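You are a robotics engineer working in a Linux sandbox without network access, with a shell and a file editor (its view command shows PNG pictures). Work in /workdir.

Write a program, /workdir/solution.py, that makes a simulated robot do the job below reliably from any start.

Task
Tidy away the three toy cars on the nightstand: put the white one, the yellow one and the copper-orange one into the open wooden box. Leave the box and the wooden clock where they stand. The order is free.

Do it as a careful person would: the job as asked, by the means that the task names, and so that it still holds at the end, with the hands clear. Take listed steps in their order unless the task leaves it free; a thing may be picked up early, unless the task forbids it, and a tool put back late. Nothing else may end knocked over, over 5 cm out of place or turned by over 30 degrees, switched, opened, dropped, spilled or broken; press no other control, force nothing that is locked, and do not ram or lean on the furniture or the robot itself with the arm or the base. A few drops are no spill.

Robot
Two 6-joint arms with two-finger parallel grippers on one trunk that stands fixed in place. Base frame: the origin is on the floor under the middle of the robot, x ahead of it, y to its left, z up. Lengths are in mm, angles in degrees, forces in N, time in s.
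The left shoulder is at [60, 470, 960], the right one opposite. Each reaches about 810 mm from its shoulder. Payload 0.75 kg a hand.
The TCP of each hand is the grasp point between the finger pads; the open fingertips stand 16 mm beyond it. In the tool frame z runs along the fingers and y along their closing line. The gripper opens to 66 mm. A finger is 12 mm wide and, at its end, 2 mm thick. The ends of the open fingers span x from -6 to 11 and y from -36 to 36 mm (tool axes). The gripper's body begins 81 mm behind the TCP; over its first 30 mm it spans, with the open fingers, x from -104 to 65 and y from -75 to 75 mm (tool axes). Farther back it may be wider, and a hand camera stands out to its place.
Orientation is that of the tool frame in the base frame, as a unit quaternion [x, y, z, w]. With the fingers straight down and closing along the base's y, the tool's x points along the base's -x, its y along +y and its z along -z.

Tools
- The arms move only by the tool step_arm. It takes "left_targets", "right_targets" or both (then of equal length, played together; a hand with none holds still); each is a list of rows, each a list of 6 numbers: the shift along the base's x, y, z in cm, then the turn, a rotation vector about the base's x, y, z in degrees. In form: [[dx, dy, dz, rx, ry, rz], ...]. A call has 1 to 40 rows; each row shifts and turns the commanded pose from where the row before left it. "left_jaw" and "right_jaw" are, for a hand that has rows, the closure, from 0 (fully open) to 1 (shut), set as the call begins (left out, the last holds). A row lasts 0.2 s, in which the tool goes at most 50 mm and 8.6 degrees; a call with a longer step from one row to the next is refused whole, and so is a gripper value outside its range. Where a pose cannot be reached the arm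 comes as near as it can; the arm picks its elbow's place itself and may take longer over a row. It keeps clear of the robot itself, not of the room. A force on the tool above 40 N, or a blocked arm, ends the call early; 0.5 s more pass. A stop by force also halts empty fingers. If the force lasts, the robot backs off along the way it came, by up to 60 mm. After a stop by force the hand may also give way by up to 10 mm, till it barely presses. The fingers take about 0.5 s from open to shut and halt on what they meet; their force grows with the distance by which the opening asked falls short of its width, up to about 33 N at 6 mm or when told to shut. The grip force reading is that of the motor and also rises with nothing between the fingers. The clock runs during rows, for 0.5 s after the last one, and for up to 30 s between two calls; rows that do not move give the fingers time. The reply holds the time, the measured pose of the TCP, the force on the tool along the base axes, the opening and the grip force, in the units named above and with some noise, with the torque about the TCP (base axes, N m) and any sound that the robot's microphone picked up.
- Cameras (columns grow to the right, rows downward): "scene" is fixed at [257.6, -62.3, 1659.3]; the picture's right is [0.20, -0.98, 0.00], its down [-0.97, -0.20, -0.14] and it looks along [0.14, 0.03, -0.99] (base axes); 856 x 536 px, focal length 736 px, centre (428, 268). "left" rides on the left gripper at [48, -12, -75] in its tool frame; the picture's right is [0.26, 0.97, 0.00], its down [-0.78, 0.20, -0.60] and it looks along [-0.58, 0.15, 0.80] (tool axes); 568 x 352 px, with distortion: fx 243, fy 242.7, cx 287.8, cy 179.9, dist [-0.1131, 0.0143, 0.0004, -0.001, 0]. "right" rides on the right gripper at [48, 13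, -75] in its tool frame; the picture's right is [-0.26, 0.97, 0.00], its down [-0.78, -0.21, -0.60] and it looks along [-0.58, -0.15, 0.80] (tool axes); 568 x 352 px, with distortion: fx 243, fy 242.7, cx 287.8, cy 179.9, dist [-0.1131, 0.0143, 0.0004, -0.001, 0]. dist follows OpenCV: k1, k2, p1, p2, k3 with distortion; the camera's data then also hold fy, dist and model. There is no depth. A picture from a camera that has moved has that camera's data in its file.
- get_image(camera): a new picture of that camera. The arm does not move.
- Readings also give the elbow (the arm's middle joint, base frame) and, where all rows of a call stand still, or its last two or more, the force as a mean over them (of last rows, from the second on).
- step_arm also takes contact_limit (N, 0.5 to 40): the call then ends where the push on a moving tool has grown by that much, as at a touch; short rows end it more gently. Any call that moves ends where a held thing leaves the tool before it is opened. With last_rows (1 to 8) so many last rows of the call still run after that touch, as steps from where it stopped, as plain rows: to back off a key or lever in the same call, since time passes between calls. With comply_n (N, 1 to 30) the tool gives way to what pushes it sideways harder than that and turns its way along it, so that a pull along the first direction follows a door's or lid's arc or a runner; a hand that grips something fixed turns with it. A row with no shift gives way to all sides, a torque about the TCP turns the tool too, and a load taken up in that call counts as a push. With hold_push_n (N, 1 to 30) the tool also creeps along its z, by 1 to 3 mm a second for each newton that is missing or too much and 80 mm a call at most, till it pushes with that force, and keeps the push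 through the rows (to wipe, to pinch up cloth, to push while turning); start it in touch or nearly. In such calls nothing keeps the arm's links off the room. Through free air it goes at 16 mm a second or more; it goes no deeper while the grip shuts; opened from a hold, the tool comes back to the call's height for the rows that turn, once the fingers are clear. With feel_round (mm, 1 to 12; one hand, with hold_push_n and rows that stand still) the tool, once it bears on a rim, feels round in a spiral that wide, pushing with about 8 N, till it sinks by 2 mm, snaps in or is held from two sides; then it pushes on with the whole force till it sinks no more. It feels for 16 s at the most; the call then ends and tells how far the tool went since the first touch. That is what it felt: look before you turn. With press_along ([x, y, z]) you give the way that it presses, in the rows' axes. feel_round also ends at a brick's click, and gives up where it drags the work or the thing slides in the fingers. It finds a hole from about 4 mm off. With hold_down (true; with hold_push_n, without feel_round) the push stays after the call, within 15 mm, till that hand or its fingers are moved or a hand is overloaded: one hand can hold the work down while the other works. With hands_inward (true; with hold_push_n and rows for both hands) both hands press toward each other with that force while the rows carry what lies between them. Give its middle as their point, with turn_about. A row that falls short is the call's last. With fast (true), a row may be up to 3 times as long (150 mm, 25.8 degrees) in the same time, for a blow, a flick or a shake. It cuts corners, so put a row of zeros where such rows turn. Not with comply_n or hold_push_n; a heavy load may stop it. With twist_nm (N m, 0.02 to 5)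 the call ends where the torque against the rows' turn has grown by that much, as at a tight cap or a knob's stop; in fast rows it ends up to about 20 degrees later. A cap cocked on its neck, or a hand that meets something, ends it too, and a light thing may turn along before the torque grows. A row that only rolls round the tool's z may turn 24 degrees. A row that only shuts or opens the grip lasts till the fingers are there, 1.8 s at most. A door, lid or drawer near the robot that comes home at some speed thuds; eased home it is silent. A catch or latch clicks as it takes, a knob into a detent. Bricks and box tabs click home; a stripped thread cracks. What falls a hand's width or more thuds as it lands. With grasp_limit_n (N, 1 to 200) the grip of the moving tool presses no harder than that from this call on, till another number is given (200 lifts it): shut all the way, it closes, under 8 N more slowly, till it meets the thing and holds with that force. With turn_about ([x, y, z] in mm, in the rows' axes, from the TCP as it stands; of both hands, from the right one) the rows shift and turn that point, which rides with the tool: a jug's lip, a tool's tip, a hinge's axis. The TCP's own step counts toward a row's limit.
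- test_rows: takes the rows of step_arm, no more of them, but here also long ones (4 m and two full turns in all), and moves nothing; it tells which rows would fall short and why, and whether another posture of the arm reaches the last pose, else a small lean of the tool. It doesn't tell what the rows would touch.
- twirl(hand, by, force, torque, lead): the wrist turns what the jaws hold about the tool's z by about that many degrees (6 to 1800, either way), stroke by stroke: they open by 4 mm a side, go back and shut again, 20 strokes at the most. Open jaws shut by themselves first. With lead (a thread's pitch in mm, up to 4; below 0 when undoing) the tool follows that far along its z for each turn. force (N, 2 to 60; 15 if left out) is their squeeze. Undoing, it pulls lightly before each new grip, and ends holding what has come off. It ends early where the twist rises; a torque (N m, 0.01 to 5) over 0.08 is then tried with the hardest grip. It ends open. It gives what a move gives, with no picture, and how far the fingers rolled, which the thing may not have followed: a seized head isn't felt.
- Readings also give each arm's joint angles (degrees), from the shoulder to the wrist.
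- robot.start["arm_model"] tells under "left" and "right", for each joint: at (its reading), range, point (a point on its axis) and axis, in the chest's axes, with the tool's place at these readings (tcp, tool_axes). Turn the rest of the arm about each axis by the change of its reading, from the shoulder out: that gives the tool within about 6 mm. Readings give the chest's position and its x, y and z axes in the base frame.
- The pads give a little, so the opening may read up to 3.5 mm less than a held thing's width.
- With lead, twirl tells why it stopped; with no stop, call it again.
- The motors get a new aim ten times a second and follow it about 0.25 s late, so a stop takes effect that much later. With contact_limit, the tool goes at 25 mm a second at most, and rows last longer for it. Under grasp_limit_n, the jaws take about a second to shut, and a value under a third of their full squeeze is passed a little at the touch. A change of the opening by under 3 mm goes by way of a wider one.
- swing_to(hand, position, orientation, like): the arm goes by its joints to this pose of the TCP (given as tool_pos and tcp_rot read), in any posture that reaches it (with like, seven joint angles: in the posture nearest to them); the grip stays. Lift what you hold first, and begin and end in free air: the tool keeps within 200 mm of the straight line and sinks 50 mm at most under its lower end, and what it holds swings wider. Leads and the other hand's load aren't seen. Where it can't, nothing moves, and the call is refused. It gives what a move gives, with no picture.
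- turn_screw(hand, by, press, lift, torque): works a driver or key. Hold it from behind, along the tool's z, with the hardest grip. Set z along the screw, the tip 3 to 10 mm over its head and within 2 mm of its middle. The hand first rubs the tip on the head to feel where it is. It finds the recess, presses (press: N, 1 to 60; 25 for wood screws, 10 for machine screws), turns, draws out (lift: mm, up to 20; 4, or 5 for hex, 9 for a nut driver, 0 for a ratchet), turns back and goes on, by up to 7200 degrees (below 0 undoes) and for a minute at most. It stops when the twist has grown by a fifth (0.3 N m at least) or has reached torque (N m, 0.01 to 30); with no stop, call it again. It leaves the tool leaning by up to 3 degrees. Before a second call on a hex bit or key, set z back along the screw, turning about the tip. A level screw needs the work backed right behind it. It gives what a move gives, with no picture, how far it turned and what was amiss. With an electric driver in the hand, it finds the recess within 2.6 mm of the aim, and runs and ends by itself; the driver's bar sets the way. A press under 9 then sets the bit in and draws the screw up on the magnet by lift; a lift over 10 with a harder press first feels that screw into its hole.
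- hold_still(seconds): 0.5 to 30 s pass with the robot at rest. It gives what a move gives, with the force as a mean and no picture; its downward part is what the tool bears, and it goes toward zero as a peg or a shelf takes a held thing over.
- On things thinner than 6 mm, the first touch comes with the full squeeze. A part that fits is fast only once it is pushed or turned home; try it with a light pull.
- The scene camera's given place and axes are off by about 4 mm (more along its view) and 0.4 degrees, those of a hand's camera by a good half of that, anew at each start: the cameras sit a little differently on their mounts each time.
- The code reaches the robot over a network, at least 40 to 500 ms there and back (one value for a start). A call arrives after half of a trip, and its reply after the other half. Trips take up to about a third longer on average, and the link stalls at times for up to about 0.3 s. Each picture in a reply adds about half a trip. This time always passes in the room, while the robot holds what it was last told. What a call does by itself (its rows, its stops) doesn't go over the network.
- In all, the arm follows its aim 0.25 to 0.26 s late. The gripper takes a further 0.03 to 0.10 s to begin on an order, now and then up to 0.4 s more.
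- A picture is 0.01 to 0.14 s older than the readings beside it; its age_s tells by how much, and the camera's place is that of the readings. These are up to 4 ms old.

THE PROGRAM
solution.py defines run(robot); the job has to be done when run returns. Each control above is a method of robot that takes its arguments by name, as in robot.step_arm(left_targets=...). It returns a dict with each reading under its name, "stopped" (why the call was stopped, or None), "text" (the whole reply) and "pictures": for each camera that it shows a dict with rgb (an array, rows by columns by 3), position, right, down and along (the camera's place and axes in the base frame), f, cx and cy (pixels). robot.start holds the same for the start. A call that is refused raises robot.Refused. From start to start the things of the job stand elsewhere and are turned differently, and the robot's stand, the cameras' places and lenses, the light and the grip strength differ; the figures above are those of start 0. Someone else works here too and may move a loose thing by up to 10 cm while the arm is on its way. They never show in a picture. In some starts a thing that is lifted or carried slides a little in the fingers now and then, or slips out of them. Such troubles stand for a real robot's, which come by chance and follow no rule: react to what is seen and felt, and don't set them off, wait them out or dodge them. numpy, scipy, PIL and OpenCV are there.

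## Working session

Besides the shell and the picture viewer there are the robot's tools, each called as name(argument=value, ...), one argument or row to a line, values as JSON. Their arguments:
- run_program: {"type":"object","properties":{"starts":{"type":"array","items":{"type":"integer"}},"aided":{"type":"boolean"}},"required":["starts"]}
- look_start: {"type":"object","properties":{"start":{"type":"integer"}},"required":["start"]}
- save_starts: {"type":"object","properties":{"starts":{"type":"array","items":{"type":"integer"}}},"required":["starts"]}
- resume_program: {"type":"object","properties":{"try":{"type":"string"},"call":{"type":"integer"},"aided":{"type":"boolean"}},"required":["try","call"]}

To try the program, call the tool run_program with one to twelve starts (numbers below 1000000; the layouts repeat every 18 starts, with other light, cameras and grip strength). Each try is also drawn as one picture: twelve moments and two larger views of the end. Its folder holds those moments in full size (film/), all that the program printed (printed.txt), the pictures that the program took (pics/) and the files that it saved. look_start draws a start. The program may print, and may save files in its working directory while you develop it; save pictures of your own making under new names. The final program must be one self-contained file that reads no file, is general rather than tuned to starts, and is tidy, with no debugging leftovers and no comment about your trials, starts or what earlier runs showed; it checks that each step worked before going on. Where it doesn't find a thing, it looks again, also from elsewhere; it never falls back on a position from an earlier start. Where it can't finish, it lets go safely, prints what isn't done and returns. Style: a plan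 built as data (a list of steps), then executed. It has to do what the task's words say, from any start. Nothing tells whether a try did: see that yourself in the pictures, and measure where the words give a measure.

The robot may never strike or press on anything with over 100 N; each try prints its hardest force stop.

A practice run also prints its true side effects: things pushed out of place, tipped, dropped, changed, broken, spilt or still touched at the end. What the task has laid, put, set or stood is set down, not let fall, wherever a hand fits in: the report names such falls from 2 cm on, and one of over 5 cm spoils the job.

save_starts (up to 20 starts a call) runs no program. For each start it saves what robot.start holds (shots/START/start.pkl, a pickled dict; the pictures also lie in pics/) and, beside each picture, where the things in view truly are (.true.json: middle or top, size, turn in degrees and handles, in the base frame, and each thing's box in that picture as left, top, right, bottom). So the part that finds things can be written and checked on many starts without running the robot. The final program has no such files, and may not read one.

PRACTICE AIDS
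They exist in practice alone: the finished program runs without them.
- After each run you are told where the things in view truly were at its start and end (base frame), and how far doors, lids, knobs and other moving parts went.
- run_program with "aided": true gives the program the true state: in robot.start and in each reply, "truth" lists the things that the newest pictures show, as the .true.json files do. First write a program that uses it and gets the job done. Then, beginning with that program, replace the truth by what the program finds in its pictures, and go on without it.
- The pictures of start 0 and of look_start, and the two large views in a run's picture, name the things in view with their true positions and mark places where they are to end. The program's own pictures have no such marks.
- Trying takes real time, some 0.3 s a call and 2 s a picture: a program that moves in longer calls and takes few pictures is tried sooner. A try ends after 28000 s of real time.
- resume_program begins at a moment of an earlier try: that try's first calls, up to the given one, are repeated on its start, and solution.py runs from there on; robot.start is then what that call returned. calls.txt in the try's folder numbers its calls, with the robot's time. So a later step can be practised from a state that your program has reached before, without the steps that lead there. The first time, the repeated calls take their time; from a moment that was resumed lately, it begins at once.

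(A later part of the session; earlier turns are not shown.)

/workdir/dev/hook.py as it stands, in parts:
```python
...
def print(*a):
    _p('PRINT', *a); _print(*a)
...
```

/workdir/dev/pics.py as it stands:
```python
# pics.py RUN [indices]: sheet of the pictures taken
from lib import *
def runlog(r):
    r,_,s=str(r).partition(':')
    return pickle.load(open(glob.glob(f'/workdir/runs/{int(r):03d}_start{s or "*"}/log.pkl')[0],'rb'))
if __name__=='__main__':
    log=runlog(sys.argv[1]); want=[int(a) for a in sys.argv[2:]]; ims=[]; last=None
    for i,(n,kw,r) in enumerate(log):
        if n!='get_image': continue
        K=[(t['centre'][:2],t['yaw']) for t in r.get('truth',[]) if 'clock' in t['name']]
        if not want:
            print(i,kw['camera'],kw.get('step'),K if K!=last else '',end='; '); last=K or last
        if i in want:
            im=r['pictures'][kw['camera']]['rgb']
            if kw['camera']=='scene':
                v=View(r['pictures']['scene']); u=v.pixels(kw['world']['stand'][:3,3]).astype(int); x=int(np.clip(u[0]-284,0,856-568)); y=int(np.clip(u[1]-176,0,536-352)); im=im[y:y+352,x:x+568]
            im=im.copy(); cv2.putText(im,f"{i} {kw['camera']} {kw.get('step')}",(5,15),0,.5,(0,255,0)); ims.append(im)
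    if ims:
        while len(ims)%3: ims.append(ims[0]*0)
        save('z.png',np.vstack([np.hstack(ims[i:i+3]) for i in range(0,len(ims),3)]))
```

run_program(
  starts=[61,41,72,73,74,75],
  aided=true,
)

```text
start 61: the program ran to its end; ended at 502 s after 206 calls; force stops 0; side effects: none; picture: runs/016_start61/film.png
truly, at the start (base frame, mm): toy car middle [354.0, -84.0, 703.0], turned 108.0 degrees; wooden box middle [514.0, -128.0, 724.0], turned -16.0 degrees; toy car middle [518.0, 57.0, 703.0], turned -61.0 degrees; toy car middle [521.0, -307.0, 703.0], turned -161.0 degrees; wooden clock middle [616.0, -340.0, 791.0], turned -90.0 degrees; cage pendant middle [470.0, -130.0, 1248.0], turned -90.0 degrees; front wheel middle [501.0, -314.0, 697.0], turned to 0.0 degrees (shut 0.0, open 360.0); rear wheel middle [541.0, -300.0, 697.0], turned to 0.0 degrees (shut 0.0, open 360.0); front wheel middle [347.0, -64.0, 697.0], turned to 0.0 degrees (shut 0.0, open 360.0); rear wheel middle [361.0, -104.0, 697.0], turned to 0.0 degrees (shut 0.0, open 360.0); rear wheel middle [508.0, 75.0, 697.0], turned to -0.0 degrees (shut 0.0, open 360.0); front wheel middle [528.0, 39.0, 697.0], turned to -0.0 degrees (shut 0.0, open 360.0)
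truly, at the end (base frame, mm): toy car middle [478.0, -165.0, 711.0], turned -95.0 degrees; wooden box middle [514.0, -128.0, 724.0], turned -15.0 degrees; toy car middle [512.0, -89.0, 711.0], turned -89.0 degrees; toy car middle [529.0, -167.0, 711.0], turned 67.0 degrees; wooden clock middle [616.0, -340.0, 791.0], turned -90.0 degrees
truly, parts that move: front wheel turns from 0 (shut) to 360 (open) degrees: 0 at the start, 0 to 0 on the way, 0 at the end; rear wheel turns from 0 (shut) to 360 (open) degrees: 0 at the start, 0 to 0 on the way, 0 at the end; front wheel turns from 0 (shut) to 360 (open) degrees: 0 at the start, 0 to 0 on the way, 0 at the end; rear wheel turns from 0 (shut) to 360 (open) degrees: 0 at the start, 0 to 0 on the way, 0 at the end; rear wheel turns from 0 (shut) to 360 (open) degrees: -0 at the start, -0 to -0 on the way, -0 at the end; front wheel turns from 0 (shut) to 360 (open) degrees: -0 at the start, -0 to -0 on the way, -0 at the end; front wheel turns from 0 (shut) to 360 (open) degrees: 0 at the start, 0 to 1132.1 on the way, 1.6 at the end; rear wheel turns from 0 (shut) to 360 (open) degrees: 0 at the start, -15.5 to 1130.3 on the way, 17.3 at the end
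Trouble: the yellow car is not where it should be
All three cars are in the box.

start 41: the program ran to its end; ended at 751 s after 261 calls; force stops 0; side effects: none; picture: runs/016_start41/film.png
truly, at the start (base frame, mm): toy car middle [300.0, 39.0, 703.0], turned -136.0 degrees; wooden box middle [414.0, -141.0, 724.0], turned 95.0 degrees; toy car middle [466.0, 46.0, 703.0], turned -56.0 degrees; toy car middle [437.0, -394.0, 703.0], turned 36.0 degrees; wooden clock middle [616.0, -327.0, 791.0], turned -90.0 degrees; front wheel middle [454.0, -382.0, 697.0], turned to 0.0 degrees (shut 0.0, open 360.0); rear wheel middle [420.0, -406.0, 697.0], turned to 0.0 degrees (shut 0.0, open 360.0); cage pendant middle [470.0, -130.0, 1248.0], turned -90.0 degrees; rear wheel middle [315.0, 54.0, 697.0], turned to 0.0 degrees (shut 0.0, open 360.0); front wheel middle [285.0, 24.0, 697.0], turned to 0.0 degrees (shut 0.0, open 360.0); rear wheel middle [454.0, 63.0, 697.0], turned to -0.0 degrees (shut 0.0, open 360.0); front wheel middle [478.0, 29.0, 697.0], turned to -0.0 degrees (shut 0.0, open 360.0); top nightstand drawer middle [417.0, -179.0, 523.0], slid to -0.0 (shut 0.0, open 250.0)
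truly, at the end (base frame, mm): toy car middle [414.0, -134.0, 711.0], turned -99.0 degrees; wooden box middle [414.0, -141.0, 724.0], turned 95.0 degrees; toy car middle [464.0, -131.0, 711.0], turned -94.0 degrees; toy car middle [365.0, -146.0, 711.0], turned -77.0 degrees; wooden clock middle [616.0, -327.0, 791.0], turned -90.0 degrees; front wheel middle [370.0, -167.0, 705.0], turned to -10.6 degrees (shut 0.0, open 360.0); front wheel middle [411.0, -155.0, 705.0], turned to -11.0 degrees (shut 0.0, open 360.0); rear wheel middle [361.0, -126.0, 705.0], turned to 0.2 degrees (shut 0.0, open 360.0); front wheel middle [463.0, -152.0, 705.0], turned to 43.2 degrees (shut 0.0, open 360.0)
truly, parts that move: front wheel turns from 0 (shut) to 360 (open) degrees: 0 at the start, 0 to 0 on the way, 0 at the end; rear wheel turns from 0 (shut) to 360 (open) degrees: 0 at the start, 0 to 0 on the way, 0 at the end; rear wheel turns from 0 (shut) to 360 (open) degrees: 0 at the start, 0 to 0 on the way, 0 at the end; front wheel turns from 0 (shut) to 360 (open) degrees: 0 at the start, 0 to 0 on the way, 0 at the end; rear wheel turns from 0 (shut) to 360 (open) degrees: -0 at the start, -0 to -0 on the way, -0 at the end; front wheel turns from 0 (shut) to 360 (open) degrees: -0 at the start, -0 to -0 on the way, -0 at the end; top nightstand drawer slides from 0 (shut) to 250 (open) mm: -0 at the start, -0 to -0 on the way, -0 at the end; front wheel turns from 0 (shut) to 360 (open) degrees: 0 at the start, -10.6 to 0 on the way, -10.6 at the end
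Trouble: the copper car is not where it should be
Trouble: the copper car slipped out of the fingers
All three cars are in the box.

start 72: the program ran to its end; ended at 427 s after 174 calls; force stops 0; side effects: none; picture: runs/016_start72/film.png
truly, at the start (base frame, mm): toy car middle [396.0, 11.0, 703.0], turned -129.0 degrees; wooden box middle [441.0, -136.0, 724.0], turned 80.0 degrees; toy car middle [485.0, 61.0, 703.0], turned 144.0 degrees; toy car middle [486.0, -292.0, 703.0], turned -104.0 degrees; cage pendant middle [520.0, -130.0, 1248.0], turned -90.0 degrees; rear wheel middle [409.0, 27.0, 697.0], turned to 0.0 degrees (shut 0.0, open 360.0); front wheel middle [383.0, -5.0, 697.0], turned to 0.0 degrees (shut 0.0, open 360.0); front wheel middle [468.0, 73.0, 697.0], turned to -0.0 degrees (shut 0.0, open 360.0); rear wheel middle [502.0, 49.0, 697.0], turned to -0.0 degrees (shut 0.0, open 360.0); rear wheel middle [491.0, -272.0, 697.0], turned to 0.0 degrees (shut 0.0, open 360.0); front wheel middle [481.0, -312.0, 697.0], turned to 0.0 degrees (shut 0.0, open 360.0)
truly, at the end (base frame, mm): toy car middle [390.0, -125.0, 711.0], turned -104.0 degrees; wooden box middle [441.0, -136.0, 724.0], turned 80.0 degrees; toy car middle [447.0, -135.0, 711.0], turned 80.0 degrees; toy car middle [514.0, -134.0, 711.0], turned -107.0 degrees; wooden clock middle [603.0, -372.0, 791.0], turned -90.0 degrees
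truly, parts that move: rear wheel turns from 0 (shut) to 360 (open) degrees: 0 at the start, 0 to 0 on the way, 0 at the end; front wheel turns from 0 (shut) to 360 (open) degrees: 0 at the start, 0 to 0 on the way, 0 at the end; front wheel turns from 0 (shut) to 360 (open) degrees: -0 at the start, -0 to -0 on the way, -0 at the end; rear wheel turns from 0 (shut) to 360 (open) degrees: -0 at the start, -0 to -0 on the way, -0 at the end; rear wheel turns from 0 (shut) to 360 (open) degrees: 0 at the start, 0 to 0 on the way, 0 at the end; front wheel turns from 0 (shut) to 360 (open) degrees: 0 at the start, 0 to 0 on the way, 0 at the end; rear wheel turns from 0 (shut) to 360 (open) degrees: 0 at the start, -40.6 to 0 on the way, -15.7 at the end; front wheel turns from 0 (shut) to 360 (open) degrees: 0 at the start, -6.6 to 38.3 on the way, 38.3 at the end
All three cars are in the box.

start 73: the program ran to its end; ended at 387 s after 176 calls; force stops 0; side effects: none; picture: runs/016_start73/film.png
truly, at the start (base frame, mm): toy car middle [353.0, -10.0, 703.0], turned -10.0 degrees; wooden box middle [370.0, -206.0, 724.0], turned 19.0 degrees; toy car middle [444.0, 5.0, 703.0], turned -77.0 degrees; toy car middle [337.0, -470.0, 703.0], turned 93.0 degrees; rear wheel middle [332.0, -6.0, 697.0], turned to 0.0 degrees (shut 0.0, open 360.0); front wheel middle [374.0, -14.0, 697.0], turned to 0.0 degrees (shut 0.0, open 360.0); rear wheel middle [439.0, 25.0, 697.0], turned to -0.0 degrees (shut 0.0, open 360.0); front wheel middle [449.0, -16.0, 697.0], turned to -0.0 degrees (shut 0.0, open 360.0); cage pendant middle [470.0, -180.0, 1248.0], turned -90.0 degrees; front wheel middle [336.0, -449.0, 697.0], turned to 0.0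 degrees (shut 0.0, open 360.0); rear wheel middle [338.0, -491.0, 697.0], turned to 0.0 degrees (shut 0.0, open 360.0)
truly, at the end (base frame, mm): toy car middle [377.0, -211.0, 711.0], turned 23.0 degrees; wooden box middle [370.0, -206.0, 724.0], turned 19.0 degrees; toy car middle [356.0, -160.0, 711.0], turned 4.0 degrees; toy car middle [382.0, -265.0, 711.0], turned 18.0 degrees; rear wheel middle [362.0, -271.0, 705.0], turned to -33.6 degrees (shut 0.0, open 360.0); front wheel middle [402.0, -258.0, 705.0], turned to 47.9 degrees (shut 0.0, open 360.0); wooden clock middle [616.0, -393.0, 791.0], turned -90.0 degrees; rear wheel middle [358.0, -219.0, 705.0], turned to 18.8 degrees (shut 0.0, open 360.0); moose cushion middle [340.0, 557.0, 562.0]; front wheel middle [397.0, -203.0, 705.0], turned to 4.9 degrees (shut 0.0, open 360.0)
truly, parts that move: rear wheel turns from 0 (shut) to 360 (open) degrees: 0 at the start, 0 to 0 on the way, 0 at the end; front wheel turns from 0 (shut) to 360 (open) degrees: 0 at the start, 0 to 0 on the way, 0 at the end; rear wheel turns from 0 (shut) to 360 (open) degrees: -0 at the start, -0 to -0 on the way, -0 at the end; front wheel turns from 0 (shut) to 360 (open) degrees: -0 at the start, -0 to -0 on the way, -0 at the end; front wheel turns from 0 (shut) to 360 (open) degrees: 0 at the start, 0 to 0 on the way, 0 at the end; rear wheel turns from 0 (shut) to 360 (open) degrees: 0 at the start, 0 to 0 on the way, 0 at the end; rear wheel turns from 0 (shut) to 360 (open) degrees: 0 at the start, -33.6 to 0.1 on the way, -33.6 at the end; front wheel turns from 0 (shut) to 360 (open) degrees: 0 at the start, 0 to 47.9 on the way, 47.9 at the end
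All three cars are in the box.

start 74: the program ran to its end; ended at 561 s after 223 calls; force stops 1, the hardest at 40 N; side effects: none; picture: runs/016_start74/film.png
truly, at the start (base frame, mm): toy car middle [353.0, 71.0, 703.0], turned -166.0 degrees; wooden box middle [403.0, -182.0, 724.0], turned -73.0 degrees; toy car middle [411.0, 5.0, 703.0], turned 24.0 degrees; toy car middle [356.0, -424.0, 703.0], turned -27.0 degrees; wooden clock middle [554.0, -372.0, 791.0], turned -90.0 degrees; front wheel middle [333.0, 66.0, 697.0], turned to 0.0 degrees (shut 0.0, open 360.0); rear wheel middle [373.0, 76.0, 697.0], turned to 0.0 degrees (shut 0.0, open 360.0); rear wheel middle [392.0, -4.0, 697.0], turned to -0.0 degrees (shut 0.0, open 360.0); front wheel middle [430.0, 14.0, 697.0], turned to -0.0 degrees (shut 0.0, open 360.0); cage pendant middle [470.0, -130.0, 1248.0], turned -90.0 degrees; rear wheel middle [337.0, -415.0, 697.0], turned to 0.0 degrees (shut 0.0, open 360.0); front wheel middle [375.0, -433.0, 697.0], turned to 0.0 degrees (shut 0.0, open 360.0)
truly, at the end (base frame, mm): toy car middle [398.0, -171.0, 711.0], turned 98.0 degrees; wooden box middle [403.0, -182.0, 724.0], turned -73.0 degrees; toy car middle [450.0, -160.0, 711.0], turned 102.0 degrees; toy car middle [353.0, -202.0, 711.0], turned -71.0 degrees; wooden clock middle [554.0, -372.0, 791.0], turned -90.0 degrees; front wheel middle [360.0, -222.0, 705.0], turned to 25.1 degrees (shut 0.0, open 360.0); rear wheel middle [346.0, -182.0, 705.0], turned to -32.4 degrees (shut 0.0, open 360.0); rear wheel middle [401.0, -192.0, 705.0], turned to 4.0 degrees (shut 0.0, open 360.0); front wheel middle [395.0, -150.0, 705.0], turned to 24.1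 degrees (shut 0.0, open 360.0); front wheel middle [446.0, -140.0, 705.0], turned to 1.4 degrees (shut 0.0, open 360.0); cage pendant middle [470.0, -130.0, 1248.0], turned -90.0 degrees
truly, parts that move: front wheel turns from 0 (shut) to 360 (open) degrees: 0 at the start, 0 to 0 on the way, 0 at the end; rear wheel turns from 0 (shut) to 360 (open) degrees: 0 at the start, 0 to 0 on the way, 0 at the end; rear wheel turns from 0 (shut) to 360 (open) degrees: -0 at the start, -0 to -0 on the way, -0 at the end; front wheel turns from 0 (shut) to 360 (open) degrees: -0 at the start, -0 to -0 on the way, -0 at the end; rear wheel turns from 0 (shut) to 360 (open) degrees: 0 at the start, 0 to 0 on the way, 0 at the end; front wheel turns from 0 (shut) to 360 (open) degrees: 0 at the start, 0 to 0 on the way, 0 at the end; top nightstand drawer slides from 0 (shut) to 250 (open) mm: -0 at the start, -0 to -0 on the way, -0 at the end; middle nightstand drawer slides from 0 (shut) to 250 (open) mm: 0 at the start, 0 to 0 on the way, 0 at the end
Trouble: the right arm was stopped: stopped in row 1 (right hand): the force on the tool passed its limit at 40 N (the readings are from after the stop); the commanded pose is now the measured one
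All three cars are in the box.

start 75: the program ran to its end; ended at 446 s after 198 calls; force stops 0; side effects: none; picture: runs/016_start75/film.png
truly, at the start (base frame, mm): toy car middle [420.0, -7.0, 703.0], turned 172.0 degrees; wooden box middle [388.0, -157.0, 724.0], turned -102.0 degrees; toy car middle [430.0, 48.0, 703.0], turned 12.0 degrees; toy car middle [472.0, -368.0, 703.0], turned 113.0 degrees; wooden clock middle [570.0, -372.0, 791.0], turned -90.0 degrees; front wheel middle [464.0, -349.0, 697.0], turned to 0.0 degrees (shut 0.0, open 360.0); rear wheel middle [480.0, -387.0, 697.0], turned to 0.0 degrees (shut 0.0, open 360.0); cage pendant middle [470.0, -130.0, 1248.0], turned -90.0 degrees; rear wheel middle [409.0, 43.0, 697.0], turned to -0.0 degrees (shut 0.0, open 360.0); front wheel middle [399.0, -4.0, 697.0], turned to 0.0 degrees (shut 0.0, open 360.0); front wheel middle [451.0, 53.0, 697.0], turned to -0.0 degrees (shut 0.0, open 360.0); rear wheel middle [441.0, -10.0, 697.0], turned to 0.0 degrees (shut 0.0, open 360.0)
truly, at the end (base frame, mm): toy car middle [330.0, -133.0, 711.0], turned -96.0 degrees; wooden box middle [388.0, -157.0, 724.0], turned -102.0 degrees; toy car middle [387.0, -157.0, 711.0], turned 90.0 degrees; toy car middle [447.0, -167.0, 711.0], turned 171.0 degrees; wooden clock middle [570.0, -372.0, 791.0], turned -90.0 degrees
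truly, parts that move: front wheel turns from 0 (shut) to 360 (open) degrees: 0 at the start, 0 to 0 on the way, 0 at the end; rear wheel turns from 0 (shut) to 360 (open) degrees: 0 at the start, 0 to 0 on the way, 0 at the end; rear wheel turns from 0 (shut) to 360 (open) degrees: -0 at the start, -0 to -0 on the way, -0 at the end; front wheel turns from 0 (shut) to 360 (open) degrees: 0 at the start, 0 to 0 on the way, 0 at the end; front wheel turns from 0 (shut) to 360 (open) degrees: -0 at the start, -0 to -0 on the way, -0 at the end; rear wheel turns from 0 (shut) to 360 (open) degrees: 0 at the start, 0 to 0 on the way, 0 at the end; front wheel turns from 0 (shut) to 360 (open) degrees: 0 at the start, 0 to 0 on the way, 0 at the end; rear wheel turns from 0 (shut) to 360 (open) degrees: 360.5 at the start, 360.5 to 360.5 on the way, 360.5 at the end
Trouble: the copper car is not where it should be
All three cars are in the box.
```

```bash
cd /workdir/dev; grep -B14 -A8 STOPPED ../runs/016_start74/trace.txt | sed 's/ *[0-9]*r\]/]/' | cut -c1-190; grep -h "   touch" ../runs/01[56]*/trace.txt | python -c "
import sys,re,numpy as np
m=[max(int(x) for x in re.findall(r'/(-?\d+)',l)) for l in sys.stdin]; print(len(m),np.percentile(m,[50,75,90,95,100]),sorted(m)[-10:])"; cat tcalls.py
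```

```text
[115  331s]    off [-0.9  1.4 -0.3] [ 0.1  0.2 -0.4  0.2  0.1 -0. ] gap 50.5
[115  331s] choose_grip
[116  331s]  cars r0 w (343,72,701|-166) err(-10,1|0) 0.74;
[116  331s]   cal drift [ 2. -4.] [-0.  0. -0.  0. -0.  0.] [ 1.1 -0.4  0.1 -0.5  0.9  2.5] rms [0.4 0.6 0.8 0.6 0.5]
[116  331s]  sighted (348,72,701|-166) err(-5,1|0) in tool [ 5.1 -0.3 69.2]
[116  331s] close_in
[116  331s]  route r ok L93 B115 K335 C13 o49 J8 peak 0.02 to [338.  67. 733.]
[117  335s]    off [ 2.2 -1.7  0.1] [-0.2 -0.1  0.2 -0.3  0.   0.1] gap 50.5
[118  337s]    off [0.1 1.4 0.6] [ 0.1  0.2 -0.4 -0.4  0.1  0.5] gap 50.5
[119  337s]  cars r0 w (349,72,701|-166) err(-4,1|0) 0.76;
[119  337s]   cal drift [ 2. -5.] [ 0. -0.  0.  0.  0. -0.] [ 1.1 -0.4  0.1 -0.5  0.9  2.5] rms [0.4 0.6 0.8 0.6 0.5 0.2]
[119  337s]  sighted (348,72,701|-165) err(-5,1|1) in tool [ 0.3 -1.1 34. ]
[119  337s] grip gripz 710.4 restz 716.9 tilt 20->14 cost 0.08
[120  341s]    off [-1.1 -0.6 -0.8] [ 0.  -0.1  0.3  0.2 -0.2 -0. ] gap 50.5
[127  348s] STOPPED stopped in row 1 (right hand): the force on the tool passed its limit at 40 N (the readings are from after the stop); the commanded pose is now the measured one
[128  349s] PRINT Trouble: the right arm was stopped: stopped in row 1 (right hand): the force on the tool passed its limit at 40 N (the readings are from after the stop); the commanded pose
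[128  349s] draw_back
[128  349s] draw_back
[129  351s]    gap 51.5 -> 51.5 
[129  351s]  route r ok L92 B111 K334 C9 o45 J5 peak 0.08 to [327.  62. 766.]
[130  354s]    off [-0.1 -2.  -3.4] [-0.1  0.2  0.2  0.2 -0.1 -0.3] gap 51.3
[130  354s] park
[130  354s] park
117 [12. 14. 18. 21. 27.] [18, 19, 19, 21, 21, 22, 22, 23, 25, 27]
from pics import *
R=sys.argv[1]; a,b=int(sys.argv[2]),int(sys.argv[3]); h=sys.argv[4]
log=runlog(R); np.set_printoptions(suppress=True,linewidth=200,precision=1)
last=None
for i in range(a,b+1):
    n,kw,r=log[i]
    T=[t for t in (r.get('truth') or []) if 'toy' in t['name']]
    if h+'_tool_pos' not in r:
        print(i,n,kw.get('step'),[(t['centre'],t['yaw'],t['tilt']) for t in T if last is not None and np.hypot(*(last[:2]-t['centre'][:2]))<60]); continue
    p=np.array(r[h+'_tool_pos']); Rm=Rotation.from_quat(r[h+'_tcp_rot']).as_matrix()
    c=min(T,key=lambda t:np.linalg.norm(p-t['centre']),default=None)
    rows=np.array(kw.get(h+'_targets',[[0]*6]))
    print(i,kw.get('step'),len(rows),'cmd',(rows.sum(0)[:3]*10),'pos',p,'d(tool)',None if last is None else Rm.T@(p-last),'gap',r[h+'_finger_gap'],'Fz',r[h+'_force'][2], c and ('car',Rm.T@(np.array(c['centre'])-p),c['yaw'],c['tilt']))
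    last=p
if '-j' in sys.argv:
    for i in range(a,b+1):
        n,kw,r=log[i]
        if h+'_joint angles' in r: print(i,np.array(r[h+'_joint angles']),np.array(r[h+'_force']),[ (t['centre'],t['yaw']) for t in r.get('truth',[]) if 'box' in t['name']])
```

```bash
cd /workdir/dev; python tcalls.py 16:74 120 128 right -j | cut -c1-200; grep "   touch" ../runs/016_start74/trace.txt | cut -c1-150; grep -h "   touch" ../runs/01[3456]*/trace.txt | grep -E "/(2[1-9]|3[0-9])" | cut -c18-140
```

```text
120 grip 5 cmd [10.8  0.1 -9.8] pos [352.1  71.  718.7] d(tool) None gap 50.5 Fz 6.3 ('car', array([ 4.5, -1.6, 15. ]), -166.0, 0)
121 grip 1 cmd [ 0.5  1.1 -2.6] pos [352.9  71.  717.1] d(tool) [-0.2 -0.4  1.7] gap 50.5 Fz 7.2 ('car', array([ 4.7, -1.3, 13.2]), -166.0, 0)
122 grip 1 cmd [ 0.2 -0.1 -2.9] pos [352.8  70.1 713.5] d(tool) [ 1.5 -1.2  3.2] gap 50.5 Fz 7.0 ('car', array([ 3.2, -0.1, 10.1]), -166.0, 0)
123 grip 1 cmd [ 0.2 -0.1 -2.9] pos [353.   70.4 711.9] d(tool) [0.3 0.1 1.6] gap 50.6 Fz 9.0 ('car', array([ 2.9, -0.2,  8.4]), -166.0, 0)
124 grip 1 cmd [ 0.  0. -3.] pos [353.1  70.7 711.9] d(tool) [-0.2  0.3  0.1] gap 50.8 Fz 12.5 ('car', array([ 3. , -0.5,  8.4]), -166.0, 0)
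125 grip 1 cmd [ 0.  0. -3.] pos [353.2  70.9 711.9] d(tool) [-0.1  0.2  0.1] gap 51.1 Fz 14.2 ('car', array([ 3.2, -0.7,  8.3]), -166.0, 0)
126 grip 1 cmd [ 0.  0. -3.] pos [353.4  71.5 712. ] d(tool) [-0.3  0.5  0.1] gap 51.8 Fz 20.7 ('car', array([ 3.5, -1.2,  8.2]), -166.0, 0)
127 grip 1 cmd [ 1.3  4.9 27.9] pos [353.4  72.5 712.4] d(tool) [-0.4  1.  -0.2] gap 51.8 Fz -1.5 ('car', array([ 3.9, -2.2,  8.4]), -166.0, 0)
128 grip 1 cmd [0 0 0] pos [353.   72.5 712.3] d(tool) [ 0.4  0.1 -0. ] gap 51.5 Fz -0.8 ('car', array([ 3.5, -2.3,  8.4]), -166.0, 0)
120 [ 65.5  62.    0.   56.3 -16.6  46.2  60.5] [-12.2 -24.9   6.3] [([403.0, -182.0, 724.0], -73.0)]
121 [ 65.4  62.2   0.   56.2 -16.5  45.9  60.4] [ -7.9 -15.7   7.2] [([403.0, -182.0, 724.0], -73.0)]
122 [ 65.4  62.6   0.   56.2 -16.5  45.7  60.4] [ -9.6 -20.2   7. ] [([403.0, -182.0, 724.0], -73.0)]
123 [ 65.3  62.8   0.   56.1 -16.5  45.4  60.4] [-10.4 -18.1   9. ] [([403.0, -182.0, 724.0], -73.0)]
124 [ 65.3  62.8   0.   56.  -16.5  45.4  60.5] [-13.6 -25.   12.5] [([403.0, -182.0, 724.0], -73.0)]
125 [ 65.3  62.9   0.   56.  -16.5  45.3  60.6] [-10.4 -18.1  14.2] [([403.0, -182.0, 724.0], -73.0)]
126 [ 65.3  62.9   0.   55.9 -16.5  45.3  60.7] [-15.2 -29.8  20.7] [([403.0, -182.0, 724.0], -73.0)]
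127 [ 65.4  63.    0.   55.7 -16.8  45.3  61. ] [ 5.2 14.2 -1.5] [([403.0, -182.0, 724.0], -73.0)]
128 [ 65.4  63.    0.   55.7 -16.5  45.3  60.7] [ 1.9  4.7 -0.8] [([403.0, -182.0, 724.0], -73.0)]
[ 32  106s  180r]    touch True z 710.3 2.9/7 1.4/13 0.3/23 -0.3/-6 -0.1/-8 -0.1/-10
[ 55  148s  250r]    touch True z 724.4 3.1/6 2.4/6 3.7/5 3.4/6 3.0/7 3.1/6 2.8/6 0.9/10 0.9/16 -0.1/-4 -0.1/-7 -0.2/-8 0.0/-9 -0.1/-10 -1.7/-10
[ 85  242s  396r]    touch True z 711.6 3.2/7 1.5/6 1.4/10 0.0/15 -0.1/-4 -0.4/-5 -0.2/-5
[104  287s  470r]    touch True z 721.6 2.8/7 3.7/8 3.5/8 2.7/8 0.7/10 0.4/13 -0.3/-4 0.0/-5 -0.3/-8
[153  412s  657r]    touch True z 705.6 3.6/8 2.9/7 1.9/8 3.7/7 2.3/9 0.0/12 0.0/-4 -0.2/-4 0.0/-6 -0.2/-7 -0.2/-8
[173  441s  705r]    touch True z 706.0 3.8/7 2.6/7 3.1/7 3.3/7 1.3/9 0.1/10 -0.2/-4 0.0/-6 -0.1/-8 -0.1/-8 -0.1/-7 0.1/-10 -0.5/-10
[197  501s  784r]    touch True z 711.2 2.7/5 3.8/7 0.6/11 0.1/16 -0.7/0
[216  544s  848r]    touch True z 721.4 3.3/7 2.7/8 3.0/7 2.5/8 0.2/10 -0.3/-6 -0.1/-6 0.0/-8 -0.2/-10
    touch True z 709.7 4.2/7 2.2/7 2.0/12 0.3/26 -0.3/-8 0.1/-11 -0.9/-12
    touch True z 708.5 3.1/9 1.4/18 0.1/29 -0.2/3 -0.1/-3 -0.1/-8 -0.1/-11 -1.6/-12
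    touch True z 706.3 3.3/8 3.2/8 2.8/8 1.9/14 0.4/22 -0.1/-0 -0.1/-4 -0.3/-8 -0.2/-11
    touch True z 708.7 2.5/8 2.9/9 3.1/13 0.3/22 -0.2/-2 0.0/-6 -0.1/-8 -0.5/-8
    touch True z 711.0 2.6/8 2.8/9 1.9/13 0.4/24 -0.4/-8 -0.3/-10
    touch True z 712.5 3.1/8 2.8/8 1.8/13 0.2/22 -0.2/-5 -0.2/-6 -0.2/-8
    touch True z 709.4 2.4/9 2.9/8 3.4/8 1.5/12 0.3/21 -0.2/-5 0.0/-7 -0.2/-9 -0.2/-11
    touch True z 721.4 2.5/9 2.1/15 1.0/25 -0.3/-4 0.0/-8 -0.5/-13
    touch True z 707.9 3.1/9 3.4/9 2.7/8 1.1/15 0.2/22 -0.6/-5
    touch True z 711.5 3.1/10 1.6/16 0.2/27 -0.2/-4 -0.4/-10
    touch True z 709.0 2.6/8 3.7/8 2.0/7 0.2/21 -0.1/-6 -0.1/-10 -1.4/-10
    touch True z 710.3 2.9/7 1.4/13 0.3/23 -0.3/-6 -0.1/-8 -0.1/-10
```

```bash
cd /workdir/dev; python tgaps.py 16:61 16:41 16:72 16:73 16:74 16:75 | awk '/BOX/ || $5<25.5 || $5>27.5 || $7<25.5 || $7>27.5'; grep -h PLACED ../runs/01[56]*/trace.txt | sed 's/.*error//' | tr '\n' ' '; du -sh ../runs; df -h /workdir | tail -1
```

```text
16:41 206 r gap 26.8 -> 0.0 F 20.6 tilt -25 car moved (array([0., 1., 0.]), 0.0) tilt after lift 0
 [0.7 0.5] yaw 8  [ 3.7 -3.8] yaw 6  [1.9 2.6] yaw 1  [-3.1 -2.5] yaw 5  [-1.5 -0.8] yaw 4  [ 4.2 -1.4] yaw 0  [ 1.1 -1.3] yaw 0  [ 1.9 -5.7] yaw 1  [-1.5 -5.7] yaw 7  [ 2.6 -4.1] yaw 1  [ 3.1 -2.2] yaw 5  [-0.3  2.7] yaw 5  [-2.4 -4.9] yaw -1  [3.3 0.6] yaw -3  [ 4.1 -0.7] yaw -1  [ 3.9 -0.6] yaw -1  [6.4 2.7] yaw 1  [5.1 2.6] yaw -7  [ 1.6 -3. ] yaw -1  [ 3.3 -1.5] yaw -2  [4.4 2.8] yaw 0  [ 3.  -0.2] yaw -1 1.6G	../runs
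/dev/vda        252G  3.2G   78G   4% /
```

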